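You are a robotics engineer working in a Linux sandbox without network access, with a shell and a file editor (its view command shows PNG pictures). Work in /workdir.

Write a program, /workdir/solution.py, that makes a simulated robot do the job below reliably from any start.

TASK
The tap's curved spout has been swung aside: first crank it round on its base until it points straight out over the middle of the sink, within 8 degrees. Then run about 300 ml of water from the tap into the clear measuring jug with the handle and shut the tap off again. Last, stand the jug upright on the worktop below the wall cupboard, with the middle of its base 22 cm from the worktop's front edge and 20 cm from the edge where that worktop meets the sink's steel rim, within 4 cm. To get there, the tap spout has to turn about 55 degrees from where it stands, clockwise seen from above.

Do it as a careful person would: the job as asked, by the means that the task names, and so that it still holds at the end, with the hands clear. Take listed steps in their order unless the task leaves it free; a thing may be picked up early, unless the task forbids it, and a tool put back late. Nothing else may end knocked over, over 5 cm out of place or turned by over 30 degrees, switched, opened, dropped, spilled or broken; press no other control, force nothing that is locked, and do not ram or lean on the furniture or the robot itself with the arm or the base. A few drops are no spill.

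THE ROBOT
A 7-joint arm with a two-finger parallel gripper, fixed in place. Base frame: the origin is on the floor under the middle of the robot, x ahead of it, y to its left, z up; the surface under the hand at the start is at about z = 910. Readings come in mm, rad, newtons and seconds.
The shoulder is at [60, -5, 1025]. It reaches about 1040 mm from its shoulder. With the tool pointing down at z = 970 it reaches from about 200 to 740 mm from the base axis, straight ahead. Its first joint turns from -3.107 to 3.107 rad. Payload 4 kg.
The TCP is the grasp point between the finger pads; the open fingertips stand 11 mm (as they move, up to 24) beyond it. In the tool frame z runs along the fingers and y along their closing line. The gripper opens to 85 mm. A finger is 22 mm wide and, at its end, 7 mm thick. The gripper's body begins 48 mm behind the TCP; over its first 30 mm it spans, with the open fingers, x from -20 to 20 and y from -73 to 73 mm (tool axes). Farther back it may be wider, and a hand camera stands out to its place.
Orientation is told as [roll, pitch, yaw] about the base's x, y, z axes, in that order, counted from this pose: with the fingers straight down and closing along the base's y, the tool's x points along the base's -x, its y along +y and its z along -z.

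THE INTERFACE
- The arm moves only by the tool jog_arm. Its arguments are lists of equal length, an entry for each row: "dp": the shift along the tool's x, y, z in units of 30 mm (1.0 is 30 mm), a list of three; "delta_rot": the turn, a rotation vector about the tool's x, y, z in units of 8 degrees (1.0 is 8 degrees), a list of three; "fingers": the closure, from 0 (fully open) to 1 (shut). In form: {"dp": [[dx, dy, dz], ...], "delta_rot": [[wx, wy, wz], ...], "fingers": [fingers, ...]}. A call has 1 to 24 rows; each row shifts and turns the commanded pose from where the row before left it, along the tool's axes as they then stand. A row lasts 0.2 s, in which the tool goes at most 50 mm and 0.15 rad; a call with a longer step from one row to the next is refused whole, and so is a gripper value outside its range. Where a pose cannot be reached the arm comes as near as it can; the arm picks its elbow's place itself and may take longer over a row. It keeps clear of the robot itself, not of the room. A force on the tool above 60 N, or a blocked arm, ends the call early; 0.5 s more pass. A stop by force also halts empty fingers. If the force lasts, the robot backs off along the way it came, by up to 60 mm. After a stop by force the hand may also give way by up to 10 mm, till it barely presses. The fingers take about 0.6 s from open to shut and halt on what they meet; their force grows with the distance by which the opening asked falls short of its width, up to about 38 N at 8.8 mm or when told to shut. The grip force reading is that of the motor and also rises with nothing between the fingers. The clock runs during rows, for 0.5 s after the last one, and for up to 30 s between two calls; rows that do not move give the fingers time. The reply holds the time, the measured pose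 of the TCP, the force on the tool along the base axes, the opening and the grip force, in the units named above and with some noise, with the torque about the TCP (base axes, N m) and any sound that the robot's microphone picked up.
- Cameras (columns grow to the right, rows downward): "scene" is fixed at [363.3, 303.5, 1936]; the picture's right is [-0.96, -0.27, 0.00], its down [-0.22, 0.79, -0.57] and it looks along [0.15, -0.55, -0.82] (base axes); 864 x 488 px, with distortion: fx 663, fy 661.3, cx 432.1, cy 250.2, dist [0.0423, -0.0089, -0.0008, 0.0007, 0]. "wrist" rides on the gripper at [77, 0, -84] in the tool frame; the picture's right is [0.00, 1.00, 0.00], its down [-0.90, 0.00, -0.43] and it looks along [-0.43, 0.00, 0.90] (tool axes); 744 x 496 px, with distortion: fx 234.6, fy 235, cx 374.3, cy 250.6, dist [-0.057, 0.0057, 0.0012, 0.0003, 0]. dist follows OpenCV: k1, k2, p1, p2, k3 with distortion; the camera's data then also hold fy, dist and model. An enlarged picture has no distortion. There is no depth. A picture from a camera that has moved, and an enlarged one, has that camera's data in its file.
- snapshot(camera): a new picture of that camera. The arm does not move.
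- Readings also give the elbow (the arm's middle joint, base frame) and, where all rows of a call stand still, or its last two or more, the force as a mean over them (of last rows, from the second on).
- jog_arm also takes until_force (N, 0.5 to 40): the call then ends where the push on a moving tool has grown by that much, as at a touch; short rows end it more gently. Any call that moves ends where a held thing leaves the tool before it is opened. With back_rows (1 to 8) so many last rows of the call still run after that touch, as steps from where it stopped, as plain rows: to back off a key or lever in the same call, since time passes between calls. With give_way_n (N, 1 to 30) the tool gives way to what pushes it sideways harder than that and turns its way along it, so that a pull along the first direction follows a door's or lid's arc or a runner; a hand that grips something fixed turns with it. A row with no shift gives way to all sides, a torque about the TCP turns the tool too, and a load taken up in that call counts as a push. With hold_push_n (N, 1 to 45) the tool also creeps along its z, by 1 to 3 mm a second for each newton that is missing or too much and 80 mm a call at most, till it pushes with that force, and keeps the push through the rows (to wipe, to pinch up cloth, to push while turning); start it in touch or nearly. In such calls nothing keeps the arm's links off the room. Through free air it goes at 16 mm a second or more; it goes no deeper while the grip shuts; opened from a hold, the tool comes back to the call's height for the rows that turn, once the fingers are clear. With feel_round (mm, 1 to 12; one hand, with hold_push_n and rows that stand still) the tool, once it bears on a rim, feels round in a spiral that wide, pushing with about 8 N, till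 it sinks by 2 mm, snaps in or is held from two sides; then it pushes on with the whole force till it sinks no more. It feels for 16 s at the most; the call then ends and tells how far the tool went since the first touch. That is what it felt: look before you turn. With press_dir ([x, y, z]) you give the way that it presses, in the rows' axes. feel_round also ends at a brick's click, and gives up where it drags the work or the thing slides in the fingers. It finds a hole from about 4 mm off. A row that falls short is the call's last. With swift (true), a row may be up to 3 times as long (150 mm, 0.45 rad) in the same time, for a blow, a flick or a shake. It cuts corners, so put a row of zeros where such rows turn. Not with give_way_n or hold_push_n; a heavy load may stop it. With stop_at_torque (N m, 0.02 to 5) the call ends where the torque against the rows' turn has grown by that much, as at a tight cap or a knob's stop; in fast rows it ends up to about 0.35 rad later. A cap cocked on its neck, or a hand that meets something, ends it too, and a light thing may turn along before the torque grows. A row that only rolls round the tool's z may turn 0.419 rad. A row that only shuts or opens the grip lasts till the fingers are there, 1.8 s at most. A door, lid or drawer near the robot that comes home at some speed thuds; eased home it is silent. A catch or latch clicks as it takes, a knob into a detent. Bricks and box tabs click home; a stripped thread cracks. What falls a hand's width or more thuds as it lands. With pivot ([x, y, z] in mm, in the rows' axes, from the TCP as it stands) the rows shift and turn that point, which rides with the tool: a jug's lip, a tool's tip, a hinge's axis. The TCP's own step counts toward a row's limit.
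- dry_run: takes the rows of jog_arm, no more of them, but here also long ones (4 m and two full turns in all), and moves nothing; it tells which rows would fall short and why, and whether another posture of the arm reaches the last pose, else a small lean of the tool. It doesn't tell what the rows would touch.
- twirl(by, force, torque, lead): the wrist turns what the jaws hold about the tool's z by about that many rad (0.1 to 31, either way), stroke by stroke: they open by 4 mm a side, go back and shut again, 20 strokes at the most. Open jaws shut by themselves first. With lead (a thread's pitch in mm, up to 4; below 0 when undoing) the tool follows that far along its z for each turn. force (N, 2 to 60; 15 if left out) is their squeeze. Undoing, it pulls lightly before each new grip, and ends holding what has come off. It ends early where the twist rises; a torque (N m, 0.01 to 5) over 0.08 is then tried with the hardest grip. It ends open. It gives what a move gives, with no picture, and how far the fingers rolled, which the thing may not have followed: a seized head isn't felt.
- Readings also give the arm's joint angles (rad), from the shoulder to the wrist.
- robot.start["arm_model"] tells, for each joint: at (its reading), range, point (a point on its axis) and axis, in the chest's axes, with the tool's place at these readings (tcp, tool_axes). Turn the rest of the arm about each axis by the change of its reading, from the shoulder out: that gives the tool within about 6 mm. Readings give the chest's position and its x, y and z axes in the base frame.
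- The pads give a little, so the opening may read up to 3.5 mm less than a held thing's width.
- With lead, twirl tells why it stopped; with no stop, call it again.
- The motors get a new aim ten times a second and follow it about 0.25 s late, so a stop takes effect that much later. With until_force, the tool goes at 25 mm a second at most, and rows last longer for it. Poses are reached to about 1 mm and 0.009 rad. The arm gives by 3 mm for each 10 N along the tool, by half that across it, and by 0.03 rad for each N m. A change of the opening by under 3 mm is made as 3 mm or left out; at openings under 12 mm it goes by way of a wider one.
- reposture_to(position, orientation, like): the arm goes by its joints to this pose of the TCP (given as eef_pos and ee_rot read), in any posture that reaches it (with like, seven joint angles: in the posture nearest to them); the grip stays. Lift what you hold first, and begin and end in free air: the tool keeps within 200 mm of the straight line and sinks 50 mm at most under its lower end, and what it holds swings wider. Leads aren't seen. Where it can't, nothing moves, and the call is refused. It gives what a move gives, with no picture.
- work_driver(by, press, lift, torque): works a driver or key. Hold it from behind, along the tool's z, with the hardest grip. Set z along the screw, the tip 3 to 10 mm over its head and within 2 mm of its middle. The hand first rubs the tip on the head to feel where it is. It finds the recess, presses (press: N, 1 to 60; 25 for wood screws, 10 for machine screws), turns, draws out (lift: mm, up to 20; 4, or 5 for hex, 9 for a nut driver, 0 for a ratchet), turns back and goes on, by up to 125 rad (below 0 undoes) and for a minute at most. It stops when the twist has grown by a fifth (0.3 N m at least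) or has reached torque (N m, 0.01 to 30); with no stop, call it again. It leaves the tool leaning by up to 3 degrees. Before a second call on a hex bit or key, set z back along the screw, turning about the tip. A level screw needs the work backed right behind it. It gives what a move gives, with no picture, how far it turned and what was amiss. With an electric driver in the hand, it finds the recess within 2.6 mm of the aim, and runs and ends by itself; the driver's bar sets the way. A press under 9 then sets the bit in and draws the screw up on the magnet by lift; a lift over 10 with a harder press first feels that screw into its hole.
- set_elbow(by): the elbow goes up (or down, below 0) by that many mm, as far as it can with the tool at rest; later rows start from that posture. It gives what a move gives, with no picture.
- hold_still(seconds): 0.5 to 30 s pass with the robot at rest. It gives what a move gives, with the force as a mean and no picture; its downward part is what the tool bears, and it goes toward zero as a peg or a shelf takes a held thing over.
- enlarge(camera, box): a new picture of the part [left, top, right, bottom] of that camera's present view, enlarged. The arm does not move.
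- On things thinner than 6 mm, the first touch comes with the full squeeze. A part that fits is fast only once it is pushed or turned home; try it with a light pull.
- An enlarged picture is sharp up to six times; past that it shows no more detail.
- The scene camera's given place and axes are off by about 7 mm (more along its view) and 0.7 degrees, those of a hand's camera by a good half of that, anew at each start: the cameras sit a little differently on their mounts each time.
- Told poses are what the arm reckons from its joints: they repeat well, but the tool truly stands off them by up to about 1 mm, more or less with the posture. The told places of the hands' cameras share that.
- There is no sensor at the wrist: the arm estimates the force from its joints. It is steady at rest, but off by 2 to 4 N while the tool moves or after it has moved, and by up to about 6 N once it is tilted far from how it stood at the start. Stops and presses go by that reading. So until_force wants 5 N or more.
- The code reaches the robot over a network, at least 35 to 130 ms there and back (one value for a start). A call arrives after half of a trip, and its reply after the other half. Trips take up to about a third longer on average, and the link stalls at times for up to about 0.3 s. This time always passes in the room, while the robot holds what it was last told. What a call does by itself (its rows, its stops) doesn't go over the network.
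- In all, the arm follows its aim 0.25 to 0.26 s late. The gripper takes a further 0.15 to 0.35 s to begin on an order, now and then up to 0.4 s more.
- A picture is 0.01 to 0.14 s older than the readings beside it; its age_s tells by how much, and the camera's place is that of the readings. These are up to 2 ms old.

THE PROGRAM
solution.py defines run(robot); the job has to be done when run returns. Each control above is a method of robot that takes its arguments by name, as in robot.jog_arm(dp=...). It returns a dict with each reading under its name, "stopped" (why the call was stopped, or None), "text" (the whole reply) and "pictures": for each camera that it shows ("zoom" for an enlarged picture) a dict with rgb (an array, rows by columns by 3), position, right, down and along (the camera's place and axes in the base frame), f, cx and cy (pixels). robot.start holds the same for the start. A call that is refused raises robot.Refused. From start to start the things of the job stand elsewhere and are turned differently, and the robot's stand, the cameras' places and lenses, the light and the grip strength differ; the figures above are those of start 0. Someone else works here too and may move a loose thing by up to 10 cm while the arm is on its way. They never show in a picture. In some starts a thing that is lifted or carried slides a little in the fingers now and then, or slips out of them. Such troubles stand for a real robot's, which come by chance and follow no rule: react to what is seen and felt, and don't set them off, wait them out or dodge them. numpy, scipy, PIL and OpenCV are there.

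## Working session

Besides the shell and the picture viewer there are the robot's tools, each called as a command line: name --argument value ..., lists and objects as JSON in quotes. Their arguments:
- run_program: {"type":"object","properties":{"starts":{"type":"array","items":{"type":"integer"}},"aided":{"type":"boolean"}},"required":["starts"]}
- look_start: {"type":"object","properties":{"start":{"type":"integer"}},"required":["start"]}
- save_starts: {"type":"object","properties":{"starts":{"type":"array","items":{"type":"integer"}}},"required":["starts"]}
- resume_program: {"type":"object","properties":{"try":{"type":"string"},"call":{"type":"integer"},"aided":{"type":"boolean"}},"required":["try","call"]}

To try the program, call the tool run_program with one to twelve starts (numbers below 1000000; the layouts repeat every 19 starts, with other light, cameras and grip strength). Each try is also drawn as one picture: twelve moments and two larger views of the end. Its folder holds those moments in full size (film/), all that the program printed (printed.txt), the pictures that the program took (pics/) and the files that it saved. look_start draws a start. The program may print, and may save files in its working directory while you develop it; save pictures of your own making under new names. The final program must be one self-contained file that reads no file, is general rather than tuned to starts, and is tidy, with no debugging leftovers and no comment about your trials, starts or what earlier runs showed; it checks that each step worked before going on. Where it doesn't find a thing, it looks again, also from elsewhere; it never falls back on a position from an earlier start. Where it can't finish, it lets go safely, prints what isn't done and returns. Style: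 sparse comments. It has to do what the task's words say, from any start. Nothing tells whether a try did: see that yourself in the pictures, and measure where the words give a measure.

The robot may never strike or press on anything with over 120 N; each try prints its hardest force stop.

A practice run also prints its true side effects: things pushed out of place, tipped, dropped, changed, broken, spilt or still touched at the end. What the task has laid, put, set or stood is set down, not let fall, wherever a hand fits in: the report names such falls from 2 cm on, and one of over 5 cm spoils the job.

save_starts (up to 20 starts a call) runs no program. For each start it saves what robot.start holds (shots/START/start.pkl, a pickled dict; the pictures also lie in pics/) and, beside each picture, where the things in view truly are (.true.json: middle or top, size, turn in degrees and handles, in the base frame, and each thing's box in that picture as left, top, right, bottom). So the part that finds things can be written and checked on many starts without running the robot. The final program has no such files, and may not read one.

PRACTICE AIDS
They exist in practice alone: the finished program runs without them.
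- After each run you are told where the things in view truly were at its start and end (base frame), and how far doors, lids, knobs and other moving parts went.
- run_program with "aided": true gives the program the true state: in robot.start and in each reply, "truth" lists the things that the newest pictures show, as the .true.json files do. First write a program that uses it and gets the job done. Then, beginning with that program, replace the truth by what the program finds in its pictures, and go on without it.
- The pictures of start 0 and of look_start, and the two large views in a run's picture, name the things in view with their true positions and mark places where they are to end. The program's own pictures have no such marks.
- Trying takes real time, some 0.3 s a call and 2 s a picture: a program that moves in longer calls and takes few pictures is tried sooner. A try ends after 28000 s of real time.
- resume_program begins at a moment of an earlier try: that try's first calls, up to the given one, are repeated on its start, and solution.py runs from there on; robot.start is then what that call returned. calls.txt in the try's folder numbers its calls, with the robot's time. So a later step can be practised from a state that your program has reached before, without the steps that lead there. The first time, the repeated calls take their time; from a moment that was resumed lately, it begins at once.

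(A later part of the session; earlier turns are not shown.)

```bash
cd /workdir && cat dev/src/00_head.py dev/src/10_see.py dev/src/15_spout.py
```

```text
"""Turn the tap's spout over the sink, run 300 ml into the measuring jug, and stand the jug on the worktop.

Places are in mm in the kitchen frame: origin under the tap's axis, x towards the wall, y to the left, z up.
The frame is found in the pictures. Angles are in degrees, except for joints and rotation vectors.
"""
import cv2
import numpy as np
from scipy.ndimage import gaussian_filter1d
from scipy.optimize import least_squares
from scipy.spatial.transform import Rotation

# The sink unit
TOP_Z, SINK_Z = 910.0, 740.0
FRONT_X, WALL_X = -549.0, 65.5
RIM_X, RIM_Y = (-457.0, 45.0), 268.0
BOWL_X, BOWL_Y = (-420.0, -52.0), 226.0
DRAIN_X, DRAIN_R = -203.0, 44.5
TILE, TILE_JOINT_Z, TILE_TOP_Z = 150.0, 1069.0, 1209.0
CUPBOARD = [((-225, -930, 1380), (70, -125, 2200)), ((-262, -595, 1380), (-220, -445, 1570))]

# The tap
SPOUT_REACH, SPOUT_R, BEND_Z, OUTLET_Z = 190.0, 11.0, 1167.0, 1119.0
LEVER_PIVOT, LEVER_GRIP, LEVER_LEAN = np.array([0, 0, 962.0]), np.array([0, -65.0, 88.0]), 3.5

# The jug
JUG_H, JUG_R, JUG_LIP, JUG_HANDLE = 144.0, 58.6, 11.6, 101.0
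FLOOR_H, FLOOR_R = 4.0, 47.5
BORE_R, BORE_SLOPE = 48.0, 0.067

# The job
GOAL = np.array([FRONT_X + 220, -RIM_Y - 200])
WANTED_ML = 300.0


class Trouble(Exception):
    """A step could not be done."""


def turn(axis, degrees):
    return Rotation.from_euler(axis, degrees, degrees=True).as_matrix()


def rotvec(matrix):
    return Rotation.from_matrix(matrix).as_rotvec()


def wrap(degrees):
    return (degrees + 180) % 360 - 180


def polar(degrees):
    a = np.radians(degrees)
    return np.stack([np.cos(a), np.sin(a), np.zeros_like(a)], -1)


def unit(v):
    return v / np.linalg.norm(v, axis=-1, keepdims=True)


class Frame:
    """Where the kitchen lies in the robot's base frame, and how the hand camera sits on its mount."""

    def __init__(self, x=0.0, y=0.0, yaw=0.0):
        self.set(np.r_[x, y, 0, yaw, np.zeros(6)])

    def set(self, values):
        self.values = np.array(values, float)
        self.origin, self.axes = self.values[:3], turn('z', self.values[3])
        self.shift, self.twist = self.values[4:7], turn('xyz', self.values[7:])

    def inward(self, p, R):
        return self.axes.T @ (p - self.origin), self.axes.T @ R

    def outward(self, p, R):
        return self.axes @ p + self.origin, self.axes @ R


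class View:
    """A picture of the hand camera, wide or enlarged."""

    def __init__(self, picture, frame, gap=85.0):
        self.frame, self.gap, self.rgb = frame, gap, np.asarray(picture['rgb'])
        self.position = np.array(picture['position'], float)
        self.axes = np.array([picture['right'], picture['down'], picture['along']], float).T
        self.focal = np.array([picture['f'], picture.get('fy', picture['f'])])
        self.centre = np.array([picture['cx'], picture['cy']])
        self.dist = picture.get('dist', np.zeros(5))
        self.size = np.array(self.rgb.shape[1::-1])
        self.log = np.log(self.rgb.astype(np.float32).mean(2) + 8)

    def pose(self):
        return self.frame.inward(self.position + self.axes @ self.frame.shift, self.axes @ self.frame.twist)

    def rays(self, points):
        p, R = self.pose()
        local = (np.asarray(points, float) - p) @ R
        return local[..., :2] / np.maximum(local[..., 2:], 1e-3)

    def project(self, points):
        x, y = np.moveaxis(np.clip(self.rays(points), -2.5, 2.5), -1, 0)
        k1, k2, p1, p2, k3 = self.dist
        r2 = x * x + y * y
        gain = 1 + r2 * (k1 + r2 * (k2 + r2 * k3))
        bent = [x * gain + 2 * p1 * x * y + p2 * (r2 + 2 * x * x), y * gain + p1 * (r2 + 2 * y * y) + 2 * p2 * x * y]
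        return np.stack(bent, -1) * self.focal + self.centre

    def shows(self, points, margin=3):
        """Which points fall inside the picture and clear of the gripper."""
        x, y = np.moveaxis(self.rays(points), -1, 0)
        pixels = self.project(points)
        inside = np.all((pixels > margin) & (pixels < self.size - 1 - margin), -1)
        beside = y < 0.11 + 0.62 * np.maximum(0, np.abs(x) - 0.03 - self.gap / 220)
        between = (np.abs(x) < self.gap / 260 - 0.04) & (y < 0.6)
        return inside & (beside | between)

    def sample(self, pixels, image=None):
        pixels = np.asarray(pixels, np.float32)
        image = self.log if image is None else image
        return cv2.remap(image, pixels[..., 0], pixels[..., 1], cv2.INTER_LINEAR, borderMode=cv2.BORDER_REPLICATE)

    def plan(self, xs, ys, z):
        """The picture laid onto a level plane (rows along x), and where it is valid."""
        points = np.stack(np.broadcast_arrays(xs[:, None], ys[None, :], z), -1)
        pixels = self.project(points)
        step = np.median(np.linalg.norm(np.diff(pixels, axis=0), axis=-1))
        smooth = cv2.GaussianBlur(self.log, (0, 0), float(np.clip(0.4 * step, 0.3, 4)))
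        return self.sample(pixels, smooth), self.shows(points)

    def trace(self, points, tangents, kind, window, width=1.0):
        """Search across an expected line for a 'dark' or 'bright' line or a 'step' in brightness.

        Returns the pixels found, the line's normals in the picture and the contrast there.
        """
        pixels = self.project(points)
        along = unit(self.project(points + tangents) - pixels + 1e-9)
        normal = along[:, ::-1] * [1, -1]
        pad = int(6 * width)
        across = np.arange(-int(2 * window) - pad, int(2 * window) + pad + 1) * 0.5
        profile = np.mean([self.sample((pixels + k * width * along)[:, None] + across[:, None] * normal[:, None])
                           for k in range(-3, 4)], 0)
        profile -= profile.mean(1, keepdims=True)
        sigma = 2 * width
        if kind == 'step':
            response = np.abs(gaussian_filter1d(profile, sigma, order=1)) * sigma
        else:
            response = gaussian_filter1d(profile, sigma, order=2) * sigma ** 2 * (1 if kind == 'dark' else -1)
        rows, best = np.arange(len(pixels)), pad + response[:, pad:-pad].argmax(1)
        left, peak, right = (response[rows, best + k] for k in (-1, 0, 1))
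        is_peak = (peak > left) & (peak >= right)
        offset = across[best] + np.where(is_peak, 0.25 * (right - left) / (2 * peak - left - right + 1e-12), 0)
        return pixels + offset[:, None] * normal, normal, np.where(is_peak, peak, 0)


def segment(a, b, spacing=15.0):
    a, b = np.array(a, float), np.array(b, float)
    points = np.linspace(a, b, int(np.linalg.norm(b - a) / spacing) + 1)
    return points, np.tile(unit(b - a), (len(points), 1))


def kitchen_lines():
    """The edges by which the kitchen is located: (kind, points, tangents)."""
    ring = np.arange(0, 360, 12.0)
    lines = [('step', *segment((FRONT_X, -900, TOP_Z), (FRONT_X, 800, TOP_Z))),
             ('step', *segment((BOWL_X[1], 50 - BOWL_Y, TOP_Z - 2), (BOWL_X[1], BOWL_Y - 50, TOP_Z - 2))),
             ('step', [DRAIN_X, 0, SINK_Z] + DRAIN_R * polar(ring), polar(ring + 90)),
             ('dark', *segment((WALL_X, -750, TILE_JOINT_Z), (WALL_X, 750, TILE_JOINT_Z))),
             ('step', *segment((WALL_X, -750, TILE_TOP_Z), (WALL_X, 750, TILE_TOP_Z)))]
    return lines + [('dark', *segment((WALL_X, y, 940), (WALL_X, y, 1195)))
                    for y in TILE * np.r_[-4:0, 1:5] - 1]


def find_kitchen(picture, around):
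    """Rough frame from one picture: the worktop's front edge, the sink's rim and its bowl, laid over a plan view."""
    cell, half = 5.0, 220
    axis = np.arange(-half, half + 1) * cell
    plan, valid = View(picture, Frame(*around)).plan(axis, axis, TOP_Z)
    plan = cv2.GaussianBlur(plan, (0, 0), 0.8)
    valid = cv2.erode(valid.astype(np.float32), np.ones((5, 5)))
    gradient = np.dstack([cv2.Sobel(plan, cv2.CV_32F, *d) / 8 * valid for d in ((0, 1), (1, 0))])
    edges = [(0, FRONT_X, 0, 1000), (0, RIM_X[0], 0, 500), (0, BOWL_X[0], 0, 380), (0, BOWL_X[1], 0, 380)]
    edges += [(1, np.mean(xs), side * y, np.ptp(xs) - 60)
              for xs, y in ((RIM_X, RIM_Y), (BOWL_X, BOWL_Y)) for side in (-1, 1)]
    best = (-1, None)
    for yaw in np.arange(-180, 180, 1.5):
        R = turn('z', yaw)[:2, :2]
        warp = cv2.getRotationMatrix2D((half, half), -yaw, 1)
        across = np.abs(cv2.warpAffine(gradient, warp, plan.shape) @ R.astype(np.float32))
        score = np.zeros_like(plan)
        for way, x, y, length in edges:
            clean = np.maximum(across[..., way] - 2 * across[..., 1 - way], 0)
            strength = cv2.dilate(clean / (clean + 0.025), np.ones((3, 3)))
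            n = int(length / cell) | 1
            line = cv2.blur(strength, (1, n) if way else (n, 1), borderType=cv2.BORDER_CONSTANT)
            score += np.roll(line, (-round(x / cell), -round(y / cell)), (0, 1)) / len(edges)
        score[-(R.T @ around)[0] - axis > FRONT_X] = 0  # the robot stands before the worktop
        i, j = np.unravel_index(score.argmax(), score.shape)
        if score[i, j] > best[0]:
            best = (score[i, j], Frame(*(around + R @ [axis[i], axis[j]]), yaw))
    return best[1]


def refine_frame(frame, views, windows):
    """Fit the kitchen's place and the camera's mount to the views; returns the share of edge points that agree."""
    spread = np.array([1e3, 1e3, 3, 1e2, 4, 4, 4, 0.4, 0.4, 0.4])
    prior = np.r_[frame.values[:2], 0, frame.values[3], np.zeros(6)]
    for window in windows:
        found, expected = [], 0
        for view in views:
            parts = []
            for kind, points, tangents in kitchen_lines():
                seen = view.shows(points, window + 4) & (np.linalg.norm(points - view.pose()[0], axis=1) < 800)
                if seen.any():
                    pixels, normals, contrast = view.trace(points[seen], tangents[seen], kind, window)
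                    parts.append(np.c_[points[seen], pixels, normals][contrast > 0.012])
                    expected += seen.sum()
            if parts:
                found.append((view, np.vstack(parts)))
        if not found:
            return 0.0

        def misses(values):
            frame.set(values)
            return np.concatenate([((v.project(m[:, :3]) - m[:, 3:5]) * m[:, 5:]).sum(1) for v, m in found])

        def residuals(values):
            miss, soft = misses(values), max(0.5, window / 5)
            return np.r_[np.sign(miss) * np.sqrt(np.log1p((miss / soft) ** 2)) * 0.5, (values - prior) / spread]

        miss = misses(least_squares(residuals, frame.values, x_scale=np.minimum(spread, 4), max_nfev=25).x)
    return np.sum(np.abs(miss) < 1.2) / expected



def spout_line(angle):
    """Points along the middle of the spout, from its foot to its outlet."""
    bend = np.radians(np.arange(0, 181, 4.0))
    r = np.r_[np.zeros(13), SPOUT_REACH / 2 * (1 - np.cos(bend)), np.full(8, SPOUT_REACH)]
    z = np.r_[np.linspace(1000, BEND_Z, 14)[:-1], BEND_Z + SPOUT_REACH / 2 * np.sin(bend),
              np.linspace(BEND_Z, OUTLET_Z, 9)[1:]]
    return r[:, None] * polar(180 + angle) + z[:, None] * [0, 0, 1]


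def spout_angle(views):
    """The angle at which the outline of the spout's free half fits the views best, and how far it stands out."""
    angles, scores = np.arange(-90, 90.1, 0.5), []
    for angle in angles:
        line = spout_line(angle)
        points, tangents = line[-30:], unit(np.gradient(line, axis=0))[-30:]
        score = 0
        for view in views:
            rays = points - view.pose()[0]
            across = unit(np.cross(tangents, rays))
            pixel = np.linalg.norm(rays, axis=1, keepdims=True) / view.focal[0]
            offsets = np.array([side * (SPOUT_R + k * pixel) for side in (-1, 1) for k in (-1.2, 1.2, 3.6)])
            inner, outer, beyond = np.swapaxes(view.sample(view.project(points + offsets * across)).reshape(2, 3, -1), 0, 1)
            edge = np.maximum(np.abs(inner - outer) - np.abs(outer - beyond), 0)
            score += np.sum(np.sqrt(np.prod(edge / (edge + 0.05), axis=0)) * view.shows(points))
        scores.append(score)
    scores = gaussian_filter1d(scores, 1.0)
    best = angles[scores.argmax()]
    return best, scores.max() / (scores[np.abs(angles - best) > 8].max() + 1e-6)
```

```bash
cd /workdir && cat dev/src/20_jug.py dev/src/25_water.py dev/src/30_arm.py
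```

```text
def rim_curve():
    """Points and tangents of the rim in the jug's frame (origin under its base, x towards the handle)."""
    angles = np.arange(0, 360, 4.0)
    lip = JUG_LIP * np.exp(-((angles - 180) / 17.5) ** 2)
    points = (JUG_R + lip)[:, None] * polar(angles) + [0, 0, JUG_H]
    return points, unit(np.roll(points, -1, 0) - np.roll(points, 1, 0))


RIM, RIM_TANGENTS = rim_curve()
JUG_OUTLINE = np.vstack([RIM * [1.1, 1.1, 1], RIM * [0.9, 0.9, 0], [(JUG_HANDLE, y, JUG_H) for y in (-20, 20)]])


def placed(points, pose):
    return points @ pose[1].T + pose[0]


def heading(pose):
    return np.degrees(np.arctan2(pose[1][1, 0], pose[1][0, 0]))


def line_strength(middle, left, right):
    """From 0 to 1: how clearly the middle is brighter than both sides."""
    rise = np.maximum(middle - np.maximum(left, right), 0)
    return rise / (rise + 0.03)


def find_jug(view, xs, ys, z):
    """Search for the jug upright on the level z within the ranges xs and ys. Returns (agreement, pose)."""
    cell, reach = 1.5, 45
    axes = [np.arange(low - reach * cell, high + reach * cell, cell) for low, high in (xs, ys)]
    plan, valid = view.plan(*axes, z + JUG_H)
    plan = cv2.GaussianBlur(plan, (0, 0), 0.7)
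    votes = np.zeros_like(plan)
    for nx, ny, _ in polar(np.arange(0, 180, 5.0)):
        sides = [cv2.warpAffine(plan, np.float32([[1, 0, k * ny], [0, 1, k * nx]]), plan.shape[::-1])
                 for k in (-2.5, 2.5)]
        strength = cv2.GaussianBlur(line_strength(plan, *sides) * valid, (0, 0), 0.8)
        for r in (JUG_R / cell, -JUG_R / cell):
            votes += np.roll(strength, (round(r * nx), round(r * ny)), (0, 1))
    votes = votes[reach:-reach, reach:-reach]
    found = []
    for _ in range(3):
        i, j = np.unravel_index(votes.argmax(), votes.shape)
        votes[max(i - 6, 0):i + 7, max(j - 6, 0):j + 7] = 0
        place = np.array([axes[0][i + reach], axes[1][j + reach], z])
        found.append(fit_jug(view, (place, jug_heading(view, place)[0])))
    return max(found, key=lambda fit: fit[0])


def jug_heading(view, place):
    """The jug's axes from its pointed lip and the top of its handle, and by how much that heading beats others."""
    normals = np.cross(RIM_TANGENTS[40:51], [0, 0, 1])
    lip = np.array([[RIM[40:51] + (shift + side) * normals for shift in (-1, 0, 1)] for side in (0, -3.5, 3.5)])
    handle = np.array([[(r, y, JUG_H - 10) for r in range(68, 92, 4)] for y in (-15, -6, 6, 15)], float)
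    yaws, scores = np.arange(0, 360, 2.0), []
    for yaw in yaws:
        points = placed(lip, (place, turn('z', yaw)))
        pointed = line_strength(*(view.sample(view.project(p)) for p in points)) * view.shows(points[0])
        points = placed(handle, (place, turn('z', yaw)))
        shade = view.sample(view.project(points))
        pale = line_strength(0, shade[0] - shade[1], shade[3] - shade[2]) * view.shows(points).all(0)
        scores.append(pointed.mean(1).max() + 0.7 * pale.mean())
    best = yaws[np.argmax(scores)]
    return turn('z', best), max(scores) - np.max(scores, where=np.abs(wrap(yaws - best)) > 25, initial=0)


def fit_jug(view, pose, windows=(5.0, 2.5), free=(0, 1, 5)):
    """Fit the rim to a view, changing the free ones of x, y, z and the turns about them (windows in mm).

    Returns the share of the rim in view that agrees, and the pose.
    """
    free = list(free)
    for window in windows:
        points, centre = placed(RIM, pose), placed(np.array([0, 0, JUG_H]), pose)
        scale = view.focal[0] / np.linalg.norm(centre - view.pose()[0])
        pixels, normals, contrast = view.trace(points, RIM_TANGENTS @ pose[1].T, 'bright',
                                               max(1.5, window * scale), max(0.8, 0.7 * scale))
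        motions = [*np.eye(3), *(np.cross(np.radians(axis), points - centre) for axis in np.eye(3))]
        targets = np.array([view.project(points + 0.1 * motion) for motion in motions] + [pixels])
        seen = view.shows(points, 5)
        shifts = (((targets - view.project(points)) * normals).sum(2).T / scale)[seen & (contrast > 0.01)]
        slopes, wanted, change = 10 * shifts[:, free], shifts[:, -1], np.zeros(6)
        for soft in window * np.geomspace(0.6, 0.2, 10):
            weighted = slopes.T / (soft ** 2 + (wanted - slopes @ change[free]) ** 2)
            change[free] = np.linalg.solve(weighted @ slopes + np.eye(len(free)) / 25, weighted @ wanted)
        axes = Rotation.from_rotvec(change[3:], degrees=True).as_matrix() @ pose[1]
        pose = centre + change[:3] - JUG_H * axes[:, 2], axes
    return np.sum(np.abs(wanted - slopes @ change[free]) < 0.8) / max(seen.sum(), 45), pose


def fit_held_jug(view, tool, expected):
    """As fit_jug, for a jug that may have slid down or swung between the pads."""
    best = (0.0, expected)
    for drop in (0, 9, 18, 27):
        for pitch in (0, -9, 9):
            swing = Rotation.from_rotvec(pitch * tool[1][:, 1], degrees=True).as_matrix()
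            guess = tool[0] + swing @ (expected[0] - tool[0]) - [0, 0, drop], swing @ expected[1]
            fit = fit_jug(view, guess, (6, 4, 2), free=range(6))
            if fit[0] > best[0] + 0.06:
                best = fit
    return best


def volume_ml(level):
    low, high = BORE_R + BORE_SLOPE * FLOOR_H, BORE_R + BORE_SLOPE * level
    return np.pi / 3 * (level - FLOOR_H) * (low * low + low * high + high * high) / 1000


def water_ml(view, jug):
    """The water in the jug, from the height at which its far wall turns darker and bluer; 0 if it nowhere does."""
    jug = fit_jug(view, jug, (4, 2, 1.5), free=(0, 1, 2))[1]
    x, y, _ = jug[0] - view.pose()[0]
    ring = polar(np.degrees(np.arctan2(y, x)) + np.arange(-55, 56, 1.0))
    heights = np.arange(75, 6, -0.25)[:, None, None]
    wall = jug[0] + (BORE_R + BORE_SLOPE * heights) * ring + heights * [0, 0, 1]
    red, _, blue = np.moveaxis(np.log(view.sample(view.project(wall), view.rgb.astype(np.float32)) + 8), -1, 0)
    darker = -7.5 * np.median(gaussian_filter1d(gaussian_filter1d(red, 3, axis=1), 3, axis=0, order=1), axis=1)
    bluer = 20 * gaussian_filter1d(np.median(blue - red, axis=1), 8, order=1)
    edge = np.maximum(darker, 0) * np.maximum(bluer, 0)
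    return volume_ml(heights[edge.argmax(), 0, 0]) if edge.max() > 0.002 else 0.0

DOWN = np.diag([-1.0, 1, -1])
ROW_S = 0.2
FULL_GAP = 85.0
SHOULDER, UPPER_ARM, FOREARM, HAND_LENGTH = np.array([60.0, 0, 1025]), 421.0, 314.0, 310.0


def hand(yaw, tilt):
    """Tool axes with the fingers tilted forward from straight down and the camera on the far side."""
    return turn('z', yaw) @ turn('y', -tilt) @ DOWN @ turn('z', 180)


def backed(pose, distance):
    return pose[0] - distance * pose[1][:, 2], pose[1]


def raised(pose, height):
    return pose[0] + [0, 0, height], pose[1]


def between(start, end, share):
    return start[0] + share * (end[0] - start[0]), start[1] @ Rotation.from_rotvec(
        share * rotvec(start[1].T @ end[1])).as_matrix()


class Arm:
    """Moves the tool between poses (place, axes) of the kitchen frame."""

    def __init__(self, robot, frame):
        self.robot, self.frame, self.now = robot, frame, robot.start
        self.aim = self.measured()
        self.closure = 1 - min(self.gap / FULL_GAP, 1)

    @property
    def gap(self):
        return self.now['finger_gap']

    @property
    def force(self):
        return self.frame.axes.T @ self.now['contact_force']

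    @property
    def joints(self):
        return self.now['joint angles']

    def measured(self):
        return np.array(self.now['eef_pos'], float), turn('xyz', np.degrees(self.now['ee_rot'])) @ DOWN

    def pose(self):
        return self.frame.inward(*self.measured())

    def follow(self, poses, **options):
        """One row for each pose. Returns False if the arm was stopped or fell short."""
        for first in range(0, len(poses), 24):
            shifts, turns = [], []
            for pose in poses[first:first + 24]:
                (p, R), self.aim = self.aim, self.frame.outward(*pose)
                shifts.append((R.T @ (self.aim[0] - p) / 30).tolist())
                turns.append((np.degrees(rotvec(R.T @ self.aim[1])) / 8).tolist())
            aim, self.aim = self.aim, self.measured()
            self.now = self.robot.jog_arm(dp=shifts, delta_rot=turns, fingers=[self.closure] * len(shifts), **options)
            p, R = self.aim = self.measured()
            if self.now['stopped'] or np.linalg.norm(p - aim[0]) > 14 or np.linalg.norm(rotvec(R.T @ aim[1])) > 0.1:
                return False
            self.aim = aim
        return True

    def move(self, *poses, speed=170.0, spin=32.0, **options):
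        """Straight lines through the poses, slowing at each (mm/s, degrees/s)."""
        rows, last = [], self.frame.inward(*self.aim)
        for pose in poses:
            seconds = max(np.linalg.norm(pose[0] - last[0]) / speed,
                          np.degrees(np.linalg.norm(rotvec(last[1].T @ pose[1]))) / spin)
            count = int(np.ceil(seconds / ROW_S)) + 1
            steps = np.minimum(1, np.minimum(np.arange(count), np.arange(count)[::-1]) + 0.5)
            rows += [between(last, pose, share) for share in np.cumsum(steps) / steps.sum()]
            last = pose
        return self.follow(rows, **options)

    def go(self, *poses, **options):
        if not self.move(*poses, **options):
            raise Trouble('the arm did not get through: %s' % (self.now['stopped'] or 'out of reach'))

    def set_gap(self, gap):
        self.closure = 1 - gap / FULL_GAP
        self.now = self.robot.jog_arm(dp=[[0, 0, 0]], delta_rot=[[0, 0, 0]], fingers=[self.closure])
        if self.now['stopped']:
            self.aim = self.measured()
        return self.gap

    def raise_elbow(self):
        self.now = self.robot.set_elbow(by=300)

    def reposture(self, pose):
        """Go to the pose by the joints, ending with the elbow up and the wrist in the middle of its range."""
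        p, R = self.frame.outward(*pose)
        x, y, _ = p - HAND_LENGTH * R[:, 2] - SHOULDER
        self.now = self.robot.reposture_to(position=p.tolist(), like=[np.arctan2(y, x), 0, 0, 1.4, 0, 1.5, 0],
                                           orientation=Rotation.from_matrix(R @ DOWN).as_euler('xyz').tolist())
        self.aim = self.measured()
        if self.now['stopped']:
            raise Trouble('the arm was stopped: %s' % self.now['stopped'])

    def look(self):
        return View(self.robot.snapshot(camera='wrist')['pictures']['wrist'], self.frame, self.gap)

    def enlarge(self, view, points):
        pixels = view.project(points)
        low, high = np.maximum(pixels.min(0) - 4, 0), np.minimum(pixels.max(0) + 4, view.size)
        picture = self.robot.enlarge(camera='wrist', box=[int(v) for v in (*low, *high)])['pictures']['zoom']
        return View(picture, self.frame, self.gap)
```

```bash
cd /workdir && cat dev/src/40_plan.py dev/src/50_job.py
```

```text
# Balls (x, y, z, radius) in the tool frame that cover the gripper, its camera and the wrist
HAND = np.array([(0, 0, 5, 20), (0, 25, -30, 18), (0, -25, -30, 18), (0, 45, -65, 22), (0, -45, -65, 22),
                 (0, 0, -75, 28), (0, 0, -110, 42), (0, 0, -150, 42), (0, 0, -195, 40), (0, 0, -240, 42),
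                 (0, 0, -280, 52), (0, 0, -312, 60), (75, 0, -99, 22), (60, 24, -152, 24), (60, -24, -152, 24),
                 (-42, 0, -102, 26)], float)

# Boxes to stay out of: wall, worktop round the bowl, bowl floor, cupboard, and the things kept along the walls
ROOM = np.array([((WALL_X, -2000, 0), (200, 2000, 2500)),
                 ((FRONT_X, -2000, 0), (BOWL_X[0] + 5, 2000, TOP_Z)), ((BOWL_X[1] - 5, -2000, 0), (200, 2000, TOP_Z)),
                 ((FRONT_X, -2000, 0), (200, 5 - BOWL_Y, TOP_Z)), ((FRONT_X, BOWL_Y - 5, 0), (200, 2000, TOP_Z)),
                 ((FRONT_X, -2000, 0), (200, 2000, SINK_Z)), *CUPBOARD,
                 ((-105, -2000, 0), (200, -410, 1130)), ((FRONT_X, -2000, 0), (200, -800, 1030)),
                 ((-2000, -2000, 0), (200, -1000, 2500)), ((-25, -75, 0), (25, 25, 1000))], float)

HUB = np.array([-390.0, -120, 1200]), hand(-10, 35)
UNDER_OUTLET = np.array([-SPOUT_REACH - 5, 0, SINK_Z])
CHUTE_X = -280.0  # where the jug goes up and down in the bowl, clear of the spout
CARRY_HEIGHT, APPROACH = 35.0, 80.0
STRAIN_LIMIT = 3.3


def compose(outer, inner):
    return placed(inner[0], outer), outer[1] @ inner[1]


def inverse(pose):
    return -pose[1].T @ pose[0], pose[1].T


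def relative(outer, pose):
    return compose(inverse(outer), pose)


def in_sink(jug):
    return jug[0][2] < SINK_Z + 80


def rim_grip(at, side, tilt):
    """The tool in the jug's frame, pinching the rim `at` degrees from the handle on the hand's left (1) or right (-1)."""
    yaw = turn('z', at - 90 * side)
    depth = 28 * np.cos(np.radians(tilt)) - 19 * np.sin(np.radians(tilt)) - 1
    return yaw @ [-2, side * (JUG_R - 1.5), JUG_H - depth], yaw @ turn('x', -4 * side) @ hand(0, tilt)


def way_out(jug):
    """The jug's poses from where it stands to the height at which it is carried."""
    if not in_sink(jug):
        return [raised(jug, CARRY_HEIGHT)]
    y = np.clip(jug[0][1], -90, 90)
    return [raised(jug, 25)] + [(np.array([CHUTE_X, y, z]), jug[1]) for z in (SINK_Z + 40, TOP_Z + CARRY_HEIGHT)]


def jug_route(start, end):
    if in_sink(start) and in_sink(end):
        return [raised(start, 25), raised(end, 25)]
    return way_out(start) + way_out(end)[::-1]


def sampled(poses):
    out = list(poses[:1])
    for a, b in zip(poses, poses[1:]):
        count = 1 + int(np.linalg.norm(b[0] - a[0]) / 45 + np.linalg.norm(rotvec(a[1].T @ b[1])) / 0.25)
        out += [between(a, b, (k + 1) / count) for k in range(count)]
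    return out


def room_distance(points):
    outside = np.maximum(np.maximum(ROOM[:, 0] - points[:, None], points[:, None] - ROOM[:, 1]), 0)
    return np.linalg.norm(outside, axis=2).min(1)


class Planner:
    """Chooses grips and routes that keep the hand clear and the arm well inside its range."""

    def __init__(self, frame):
        self.frame, self.spout = frame, np.vstack([spout_line(a) for a in range(-60, 61, 10)])

    def clearance(self, pose, jug=None):
        balls = placed(HAND[:, :3], pose)
        distance = np.minimum(room_distance(balls),
                              np.linalg.norm(balls[:, None] - self.spout, axis=2).min(1) - SPOUT_R)
        if jug is not None:
            beside = np.linalg.norm(balls[:, :2] - jug[0][:2], axis=1) - JUG_HANDLE
            distance = np.minimum(distance, np.maximum(beside, balls[:, 2] - jug[0][2] - JUG_H))
        return (distance - HAND[:, 3]).min()

    def posture(self, pose):
        """Shoulder-to-wrist distance, the wrist's bend (rad) and the hand's yaw against the arm, with the elbow up."""
        p, R = self.frame.outward(*pose)
        span = p - HAND_LENGTH * R[:, 2] - SHOULDER
        distance = np.linalg.norm(span)
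        lift = np.arccos(np.clip((distance ** 2 + UPPER_ARM ** 2 - FOREARM ** 2) / (2 * distance * UPPER_ARM), -1, 1))
        pitch = np.arcsin(span[2] / distance) + lift
        elbow = UPPER_ARM * np.r_[np.cos(pitch) * unit(span[:2]), np.sin(pitch)]
        bend = np.arccos(np.clip(unit(span - elbow) @ R[:, 2], -1, 1))
        return distance, bend, wrap(heading((p, R)) - np.degrees(np.arctan2(span[1], span[0])))

    def home(self):
        """A pose in free air at which the upper arm stands nearly upright and leans a little forward."""
        shoulder = self.frame.inward(SHOULDER, np.eye(3))[0]
        return shoulder + [345, -20, 190], hand(0, 0)

    def strain(self, poses, jug=None):
        """The worst discomfort over the poses: near 0 is easy, and over STRAIN_LIMIT is not to be tried."""
        worst = 0.0
        for pose in poses:
            distance, bend, yaw = self.posture(pose)
            excess = [(40 - self.clearance(pose, jug)) / 10, (distance - 660) / 16, (335 - distance) / 16,
                      (0.8 - bend) / 0.14, (abs(yaw) - 25) / 25]
            worst = max(worst, np.linalg.norm(np.maximum(excess, 0)))
        return worst

    def route(self, start, end, jug):
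        """Waypoints for the empty hand."""
        def cost(route):
            poses = sampled([start] + route)
            return self.strain(poses[1:], jug) + 0.04 * len(poses) + 0.1 * len(route)

        leave, arrive = ([[], [backed(pose, 110)], [raised(pose, 110)]] for pose in (start, end))
        return min((a + hub + b + [end] for a in leave for hub in ([], [HUB]) for b in arrive), key=cost)

    def transfer(self, jug, place):
        """The grip, and the jug's pose at the new place, for taking it there."""
        def strain(pose, grip):
            held = [compose(p, grip) for p in [pose] + way_out(pose)]
            return self.strain(held + [backed(held[0], APPROACH)])

        endings = {}
        for side in (-1, 1):
            for tilt in range(20, 46, 5):
                grip = rim_grip(90 * side, side, tilt)
                endings[side, tilt] = sorted((strain((place, turn('z', yaw)), grip), yaw) for yaw in range(-90, 61, 15))
        options = []
        for (side, tilt), ending in endings.items():
            for at in np.r_[-145:-30:10, 35:150:10]:
                if abs(wrap(heading(jug) + at - 90 * side + 25)) < 110:
                    first = strain(jug, rim_grip(at, side, tilt))
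                    liking = abs(tilt - 22) / 15 + (abs(abs(at) - 88) / 48) ** 4
                    options += [(np.hypot(first, last) + liking, at, side, tilt, yaw) for last, yaw in ending[:4]]
        best = (np.inf, None)
        for cost, at, side, tilt, yaw in sorted(options)[:25]:
            grip, end = rim_grip(at, side, tilt), (place, turn('z', yaw + 90 * side - at))
            route = sampled(jug_route(jug, end))
            worst = max(self.strain([compose(p, grip) for p in route]), strain(jug, grip), strain(end, grip))
            handle = room_distance(np.array([placed(np.array([JUG_HANDLE, 0, JUG_H]), p) for p in route[1:]])).min()
            cost += worst + max(0, 35 - handle) / 15
            if worst < STRAIN_LIMIT and cost < best[0]:
                best = (cost, (grip, end))
        if best[1] is None:
            raise Trouble('the jug is out of reach')
        return best[1]


def viewpoint(x, y, z, yaw, tilt):
    return np.array([x, y, z], float), hand(yaw, tilt)


FIRST_VIEW = viewpoint(-400, 0, 1250, 0, 25)
SPOUT_VIEWS = [viewpoint(-350, 30, 1230, -15, 45), viewpoint(-320, -190, 1230, 5, 45), viewpoint(-360, -80, 1180, 0, 45)]
WORKTOP_VIEWS = [viewpoint(-420, -250, 1200, -40, 35), viewpoint(-380, -400, 1190, -50, 28),
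                 viewpoint(-470, -400, 1180, -15, 40)]
SINK_VIEWS = [viewpoint(-360, -40, 1000, 0, 20), viewpoint(-300, -160, 970, 20, 30), viewpoint(-370, 70, 980, -15, 15),
              viewpoint(-370, 0, 1080, 0, 15)]
WORKTOP = (FRONT_X, -60), (-860, -RIM_Y), TOP_Z
SINK = (BOWL_X[0] + 50, BOWL_X[1] - 50), (50 - BOWL_Y, BOWL_Y - 50), SINK_Z
NARROW_GAP, WIDE_GAP = 38.0, 60.0

# One run of water: lever angles row by row, with the widest one held for some rows in between
OPENING, CLOSING, MAX_HELD = [6, 12, 18, 24], [17, 10, 3, -3.5], 16
RAMP_ROWS, ML_PER_ROW = 4.0, 7.3


def spout_grip(angle):
    return SPOUT_REACH * polar(180 + angle) + [0, 0, 1152], hand(angle - 30, 52)


def lever_grip(angle, axes):
    swing = turn('y', -angle)
    return LEVER_PIVOT + swing @ LEVER_GRIP, swing @ turn('x', LEVER_LEAN) @ axes


class Job:
    def __init__(self, robot):
        self.robot, self.frame = robot, Frame()
        self.arm, self.plan = Arm(robot, self.frame), Planner(self.frame)
        self.jug = None  # the jug's pose while it stands
        self.grip = None  # the tool's pose in the jug's frame while it is held

    def travel(self, pose, to_work=False):
        """Move the empty hand. Work wants the upper arm leaning forward, where the first joint is far from its ends."""
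        if self.arm.move(*self.plan.route(self.arm.pose(), pose, self.jug)):
            if abs(self.arm.joints[2]) < 2.5 and (self.arm.joints[1] > 0.05 or not to_work):
                return
        home = self.plan.home()
        self.arm.go(*self.plan.route(self.arm.pose(), home, self.jug))
        self.arm.raise_elbow()
        self.arm.reposture(home)
        self.arm.go(*self.plan.route(home, pose, self.jug))

    def look_from(self, pose):
        self.travel(pose)
        return self.arm.look()

    def reach_in(self, pose):
        return self.arm.move(pose, speed=25, until_force=8)

    def let_go(self, gap):
        self.arm.set_gap(gap)
        self.arm.go(backed(self.arm.pose(), APPROACH), speed=80)

    def survey(self):
        """Find the kitchen frame. Returns the views of the spout taken on the way."""
        picture, (place, axes) = self.robot.start['pictures']['wrist'], self.arm.measured()
        for swivel in (40, -40, 80, -80, None):
            self.frame.set(find_kitchen(picture, place[:2]).values)
            views = [View(picture, self.frame)]
            if refine_frame(self.frame, views, (8, 4, 2.5)) > 0.7:
                break
            if swivel is None:
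                raise Trouble('the sink was not found')
            self.arm.move(self.frame.inward(place + [0, 0, 20], turn('z', swivel) @ axes))
            picture = self.robot.snapshot(camera='wrist')['pictures']['wrist']
        self.arm.reposture(FIRST_VIEW)
        views.append(self.arm.look())
        refine_frame(self.frame, views, (8, 4))
        views += [self.look_from(pose) for pose in SPOUT_VIEWS[:2]]
        if refine_frame(self.frame, views, (6, 4, 2.5)) < 0.7:
            raise Trouble('the pictures of the sink do not agree')
        return views[2:]

    def measure_spout(self, views=None):
        views = views or [self.look_from(pose) for pose in SPOUT_VIEWS[:2]]
        angle, margin = spout_angle(views)
        if margin < 1.3:
            angle, margin = spout_angle(views + [self.look_from(SPOUT_VIEWS[2])])
        if margin < 1.1:
            raise Trouble('the spout was not made out')
        self.plan.spout = spout_line(angle)
        return angle

    def turn_spout(self, views=None):
        angle = self.measure_spout(views)
        for _ in range(3):
            if abs(angle) < 5:
                return
            self.arm.set_gap(WIDE_GAP)
            self.travel(backed(spout_grip(angle), APPROACH), to_work=True)
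            if self.reach_in(spout_grip(angle)) and 17 < self.arm.set_gap(0) < 27:
                self.arm.follow([spout_grip(a) for a in np.linspace(angle, 0, 2 + int(abs(angle) / 2.5))[1:]])
            self.let_go(WIDE_GAP)
            self.plan.spout = np.vstack([spout_line(a) for a in np.linspace(0, angle, 8)])
            angle = self.measure_spout()
        if abs(angle) > 7:
            raise Trouble('the spout stands %.0f degrees off' % angle)

    def sight_jug(self, pose, region):
        """Look for the jug from one pose. Returns the enlarged view if it is seen standing in the region."""
        view = self.look_from(pose)
        agreement, jug = find_jug(view, *region)
        if agreement < 0.4:
            return None
        close = self.arm.enlarge(view, placed(JUG_OUTLINE, jug))
        place = fit_jug(close, jug)[1][0]
        axes, margin = jug_heading(close, place)
        if margin < 0.25:
            if self.jug is None or np.linalg.norm(place - self.jug[0]) > 15:
                return None
            axes = self.jug[1]
        agreement, jug = fit_jug(close, (place, axes))
        if agreement < 0.55:
            return None
        self.jug = jug
        return close

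    def locate_jug(self):
        on_top, below = [(pose, WORKTOP) for pose in WORKTOP_VIEWS], [(pose, SINK) for pose in SINK_VIEWS]
        order = below + on_top if self.jug is not None and in_sink(self.jug) else on_top + below
        if not any(self.sight_jug(*search) for search in 2 * order):
            raise Trouble('the jug was not found standing')

    def jug_stayed(self):
        agreement, jug = fit_jug(self.arm.look(), self.jug, free=(0, 1))
        if agreement > 0.4:
            self.jug = jug
        return agreement > 0.4

    def pick(self, grip):
        """Pinch the jug's rim, looking twice on the way whether it still stands there."""
        self.arm.set_gap(NARROW_GAP)
        self.travel(backed(compose(self.jug, grip), APPROACH + 20), to_work=True)
        if not self.jug_stayed():
            return False
        if self.reach_in(backed(compose(self.jug, grip), 55)) and self.jug_stayed():
            if self.reach_in(compose(self.jug, grip)) and 3 < self.arm.set_gap(0) < 12:
                self.grip = relative(self.jug, self.arm.pose())
                return True
        self.let_go(NARROW_GAP)
        return False

    def has_slid(self):
        """Whether the jug has moved in the fingers by too much to carry it on. Keeps track of where it hangs."""
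        tool = self.arm.pose()
        expected = compose(tool, inverse(self.grip))
        agreement, jug = fit_held_jug(self.arm.look(), tool, expected)
        grip = relative(jug, tool)
        tilted = np.degrees(np.arccos(min(jug[1][:, 2] @ expected[1][:, 2], 1)))
        if agreement < 0.75 or (grip[0][2] - self.grip[0][2] < 6 and tilted < 8):
            return False
        self.grip = grip
        return True

    def carry(self, end):
        """Take the held jug to its end pose, or set it down short of that if it slides."""
        for pose in jug_route(self.jug, end):
            arrived = self.arm.move(compose(pose, self.grip), speed=140, spin=30)
            x, y, _ = compose(self.arm.pose(), inverse(self.grip))[0]
            self.jug = np.array([x, y, SINK_Z if y > -BOWL_Y else TOP_Z]), pose[1]
            if self.arm.gap < 2.5:
                self.grip = None
                self.arm.go(raised(self.arm.pose(), 40))
                return
            if not arrived:
                raise Trouble('the arm did not get through with the jug: %s' % (self.arm.now['stopped'] or 'out of reach'))
            if self.has_slid():
                break
        self.set_down()

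    def set_down(self):
        """Lower the held jug onto what lies under it until it bears, and let go."""
        if self.arm.move(compose(raised(self.jug, 12), self.grip), speed=70):
            self.arm.move(compose(raised(self.jug, -15), self.grip), speed=10, until_force=6)
        self.grip = None
        self.let_go(NARROW_GAP)

    def bring_jug(self, place):
        """Move the jug until it is seen standing at the place."""
        for _ in range(10):
            if np.linalg.norm(self.jug[0] - place) < 18:
                return
            grip, end = self.plan.transfer(self.jug, place)
            if self.pick(grip):
                self.carry(end)
            self.locate_jug()
        raise Trouble('the jug could not be brought to its place')

    def lever_angle(self):
        x, _, z = self.arm.pose()[0] - LEVER_PIVOT
        return np.degrees(np.arctan2(-x, z))

    def run_water(self, rows):
        """Run the tap for about so many rows' worth of full flow, and shut it. Returns the rows really run."""
        runs = int(np.ceil(rows / (MAX_HELD + RAMP_ROWS)))
        held = max(0, round(rows / runs - RAMP_ROWS))
        axes = min((hand(yaw, tilt) for yaw in (10, 15, 20) for tilt in (50, 53, 56)),
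                   key=lambda axes: self.plan.strain([lever_grip(a, axes) for a in (CLOSING[-1], OPENING[-1])]))
        self.arm.set_gap(NARROW_GAP)
        self.travel(backed(lever_grip(0, axes), APPROACH), to_work=True)
        if not (self.reach_in(lever_grip(0, axes)) and 7 < self.arm.set_gap(0) < 16):
            self.let_go(NARROW_GAP)
            return 0
        shut = self.lever_angle()
        try:
            for _ in range(runs):
                self.arm.follow([lever_grip(a, axes) for a in OPENING + held * OPENING[-1:] + CLOSING])
        finally:
            for angle in (-3.5, -5, -6.5):
                if self.lever_angle() > shut + 0.2:
                    self.arm.move(lever_grip(angle, axes), speed=60)
            left_open = self.lever_angle() - shut
            self.arm.move(lever_grip(-2, axes))
            self.let_go(NARROW_GAP)
        if left_open > 1:
            raise Trouble('the tap did not shut')
        return runs * (held + RAMP_ROWS)

    def measure_water(self):
        """The water in the jug, once two views agree on it."""
        readings = []
        for pose in 2 * SINK_VIEWS:
            view = self.sight_jug(pose, SINK)
            if view:
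                reading = water_ml(view, self.jug)
                agreeing = [other for other in readings if abs(other - reading) < 22]
                if agreeing:
                    return np.mean(agreeing + [reading])
                readings.append(reading)
        raise Trouble('the water level could not be read')

    def fill(self):
        """Run half of the water, see how fast it came, and then run the rest."""
        volume, per_row = 0.0, ML_PER_ROW
        for _ in range(7):
            self.bring_jug(UNDER_OUTLET)
            rows = self.run_water((WANTED_ML - volume if volume else MAX_HELD * ML_PER_ROW + RAMP_ROWS * ML_PER_ROW) / per_row)
            before, volume = volume, self.measure_water()
            if rows > 15:
                per_row = max((volume - before) / rows, 0.85 * ML_PER_ROW)
            if volume > WANTED_ML - 22:
                break
        print('The jug holds %.0f ml.' % volume)
        return abs(volume - WANTED_ML) < 40

    def stand_clear(self):
        """Put down what is held, open the fingers and draw the hand back."""
        try:
            if self.grip is not None:
                here = self.arm.pose()
                self.arm.move(raised(here, SINK_Z + JUG_H - 40 - here[0][2]), speed=25, until_force=6)
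            if self.arm.gap < 30:
                self.let_go(WIDE_GAP)
        except (Trouble, self.robot.Refused) as error:
            print('The hand could not be drawn back: %s' % error)


def run(robot):
    job = Job(robot)
    to_do = ['turn the spout over the sink', 'run 300 ml into the jug', 'stand the jug on the worktop']
    try:
        job.turn_spout(job.survey())
        to_do.pop(0)
        job.locate_jug()
        if job.fill():
            to_do.pop(0)
        job.bring_jug(np.r_[GOAL, TOP_Z])
        to_do.pop()
    except (Trouble, robot.Refused) as error:
        print('Stopped: %s' % error)
        job.stand_clear()
    print('Not done: %s.' % '; '.join(to_do) if to_do else 'Done.')
```

```bash
cd /workdir && cat dev/log.py dev/dbg.py
```

```text
LOG = []
def say(*a):
    LOG.append(' '.join(str(x) for x in a))
def r1(v): return np.round(np.asarray(v, float), 1).tolist()
def r0(v): return [int(round(x)) for x in v]
def watch(owner, name, tell):
    old = getattr(owner, name) if owner else globals()[name]
    def new(*a, **k):
        out = old(*a, **k); tell(out, *a, **k); return out
    if owner: setattr(owner, name, new)
    else: globals()[name] = new
JOB = []
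def true_jug():
    for e in REC[::-1]:
        if e[1] in ('snapshot', 'enlarge'):
            t = true_thing(e[3], 'measuring jug')
            return t
def held_tell(o, view, tool, expected):
    t = true_jug()
    say('  held q%.2f' % o[0], 'drop %.0f' % (relative(o[1], tool)[0][2] - relative(expected, tool)[0][2]), 'tilt %.0f' % np.degrees(np.arccos(min(o[1][1][:, 2] @ expected[1][:, 2], 1))), 'gap', view.gap, ('TRUE top-tcp %.0f tilt %s' % (t['foot_top_z'][1] - tool[0][2], t['tilt'])) if t else '')
    REC.append(('held', 'note', {}, {'expected': expected, 'frame': view.frame.values}, {}))
def water_tell(o, view, jug):
    say('water %.0f' % o); REC.append(('water', 'note', {}, {'jug': jug, 'frame': view.frame.values}, {}))
watch(Job, '__init__', lambda o, self, robot: JOB.append(self))
watch(None, 'spout_angle', lambda o, v: say('spout %.1f m%.2f' % o))
watch(None, 'fit_held_jug', held_tell)
watch(None, 'water_ml', water_tell)
watch(Job, 'sight_jug', lambda o, self, pose, region: say('sight', r0(pose[0]), (r0(self.jug[0]), round(heading(self.jug))) if o else 'NONE'))
watch(Job, 'jug_stayed', lambda o, self: o or say('MOVED'))
watch(Job, 'pick', lambda o, self, g: say('pick', o, 'at %.0f tilt %.0f' % (np.degrees(np.arctan2(g[0][1], g[0][0])), np.degrees(np.arccos(-g[1][2, 2]))), 'gap', self.arm.gap, 'F', self.arm.now['gripper_force']))
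watch(Job, 'has_slid', lambda o, self: o and say('SLID'))
watch(Job, 'run_water', lambda o, self, rows: say('ran %.1f %.1f' % (rows, o)))
watch(Arm, 'raise_elbow', lambda o, self: say('UNWIND', r1(self.joints)))
def follow_tell(o, self, poses, **k):
    if not o:
        why = self.now['stopped'] or [l for l in self.now['text'].split('\n') if 'reach' in l]
        if k.get('until_force') == 6: say('  down', r1(self.pose()[0] - poses[-1][0])[2] - 15, r1(self.force))
        else: say('HALT', str(why)[:110], r0(self.pose()[0]), r1(self.force), r1(self.joints))
    elif k.get('until_force') == 6: say('  NO TOUCH')
watch(Arm, 'follow', follow_tell)
real_run = run


def run(robot):
    robot = Rec(robot)
    try:
        real_run(robot)
    finally:
        robot.save()
        open('log.txt', 'w').write('\n'.join(LOG) + '\n')
        print(' | '.join(l.strip()[:60] for l in LOG if l.split()[0] in ('MOVED', 'SLID', 'HALT', 'UNWIND', 'NO', 'water', 'spout') or 'NONE' in l))


import pickle
REC = []


class Rec:
    """Practice only: records the replies that hold pictures."""
    def __init__(self, robot):
        self.robot, self.start, self.Refused, self.tag = robot, robot.start, robot.Refused, ''
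        self.last = robot.start
        REC.append(('start', 'start', {}, robot.start, robot.start))

    def __getattr__(self, name):
        def call(**kw):
            r = getattr(self.robot, name)(**kw)
            if 'eef_pos' in r and 'time_s' in r: self.last = r
            keep = dict(r)
            if name not in ('snapshot', 'enlarge'): keep.pop('pictures', None)
            REC.append((self.tag, name, kw, keep, {k: v for k, v in self.last.items() if k != 'pictures'}))
            return r
        return call

    def save(self):
        pickle.dump(REC, open('rec.pkl', 'wb'))


def true_thing(r, name):
    t = r.get('truth')
    if isinstance(t, dict):
        t = t.get('things', sum([v['things'] if isinstance(v, dict) else v for v in t.values()], []))
    for x in t or []:
        if x['name'] == name: return x
```

run_program --starts '[0,7,13]' --aided true

```text
start 0: the program ran to its end; ended at 134 s after 69 calls; force stops 0; side effects: none; picture: runs/015_start0/film.png
truly, at the start (base frame, mm): tap spout middle [733.0, -144.0, 1182.0], turned to 55.0 degrees (shut 0.0, open 60.0); measuring jug middle [492.0, -425.0, 982.0], turned -53.0 degrees; right sink unit worktop top [538.0, -752.0, 910.0], turned -90.0 degrees
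truly, at the end (base frame, mm): tap spout middle [700.0, -81.0, 1182.0], turned to 0.6 degrees (shut 0.0, open 60.0); measuring jug middle [599.0, -82.0, 812.0], turned 9.0 degrees; right sink unit worktop top [538.0, -752.0, 910.0], turned -90.0 degrees; tap lever middle [778.0, -140.0, 982.0], turned to 0.0 degrees (shut 0.0, open 40.0); plug middle [772.0, 110.0, 926.0], turned -90.0 degrees; soap pump bottle middle [728.0, -540.0, 991.0], turned 90.0 degrees
truly, parts that move: tap spout turns from 0 (shut) to 60 (open) degrees: 55 at the start, 0.6 to 55 on the way, 0.6 at the end; tap lever turns from 0 (shut) to 40 (open) degrees: -0 at the start, -0 to 0.1 on the way, 0 at the end; soap pump slides from 0 (shut) to 13 (open) mm: -0 at the start, -0 to -0 on the way, -0 at the end
Stopped: row 1 steps farther than a row can; nothing moved
Not done: run 300 ml into the jug; stand the jug on the worktop.
spout 51.0 m1.90 | UNWIND [0.8, 0.1, 1.0, 1.2, -0.1, 1.8, 0.2] | spout 2.5 m2.37 | water 143 | water 145

start 7: the program ran to its end; ended at 176 s after 96 calls; force stops 0; side effects: none; picture: runs/015_start7/film.png
truly, at the start (base frame, mm): tap spout middle [691.0, 417.0, 1182.0], turned to 55.0 degrees (shut 0.0, open 60.0); measuring jug middle [711.0, -142.0, 982.0], turned -98.0 degrees; right sink unit worktop top [983.0, -152.0, 910.0], turned -45.0 degrees
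truly, at the end (base frame, mm): tap spout middle [623.0, 438.0, 1182.0], turned to 0.3 degrees (shut 0.0, open 60.0); measuring jug middle [775.0, -86.0, 982.0], turned -79.0 degrees; right sink unit worktop top [983.0, -152.0, 910.0], turned -45.0 degrees; soap pump middle [961.0, 126.0, 1104.0], slid to -0.0 (shut 0.0, open 13.0)
truly, parts that move: tap spout turns from 0 (shut) to 60 (open) degrees: 55 at the start, 0.3 to 55 on the way, 0.3 at the end; tap lever turns from 0 (shut) to 40 (open) degrees: -0 at the start, -0 to -0 on the way, 0 at the end; soap pump slides from 0 (shut) to 13 (open) mm: -0 at the start, -0 to -0 on the way, -0 at the end
The jug holds 328 ml.
Done.
spout 54.5 m2.27 | UNWIND [1.6, 0.1, 1.0, 1.2, -0.1, 1.8, 0.2] | spout 2.0 m2.16 | water 174 | water 172 | water 330 | water 326

start 13: the program ran to its end; ended at 210 s after 120 calls; force stops 0; side effects: none; picture: runs/015_start13/film.png
truly, at the start (base frame, mm): tap spout middle [691.0, 488.0, 1182.0], turned to 55.0 degrees (shut 0.0, open 60.0); measuring jug middle [765.0, 66.0, 982.0], turned -174.0 degrees; right sink unit worktop top [983.0, -81.0, 910.0], turned -45.0 degrees
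truly, at the end (base frame, mm): tap spout middle [623.0, 509.0, 1182.0], turned to 0.6 degrees (shut 0.0, open 60.0); measuring jug middle [759.0, 1.0, 982.0], turned 170.0 degrees; right sink unit worktop top [983.0, -81.0, 910.0], turned -45.0 degrees; soap pump middle [961.0, 197.0, 1104.0], slid to -0.0 (shut 0.0, open 13.0)
truly, parts that move: tap spout turns from 0 (shut) to 60 (open) degrees: 55 at the start, 0.6 to 55 on the way, 0.6 at the end; tap lever turns from 0 (shut) to 40 (open) degrees: -0 at the start, -0 to 0.1 on the way, 0 at the end; soap pump slides from 0 (shut) to 13 (open) mm: -0 at the start, -0 to -0 on the way, -0 at the end
The jug holds 372 ml.
Not done: run 300 ml into the jug.
spout 54.5 m1.89 | spout 2.0 m2.46 | UNWIND [2.9, -0.1, 2.0, 1.2, 0.1, 1.8, -0.0] | water 137 | water 162 | water 152 | water 373 | water 371 | SLID | sight [-360, -40, 1000] NONE
```

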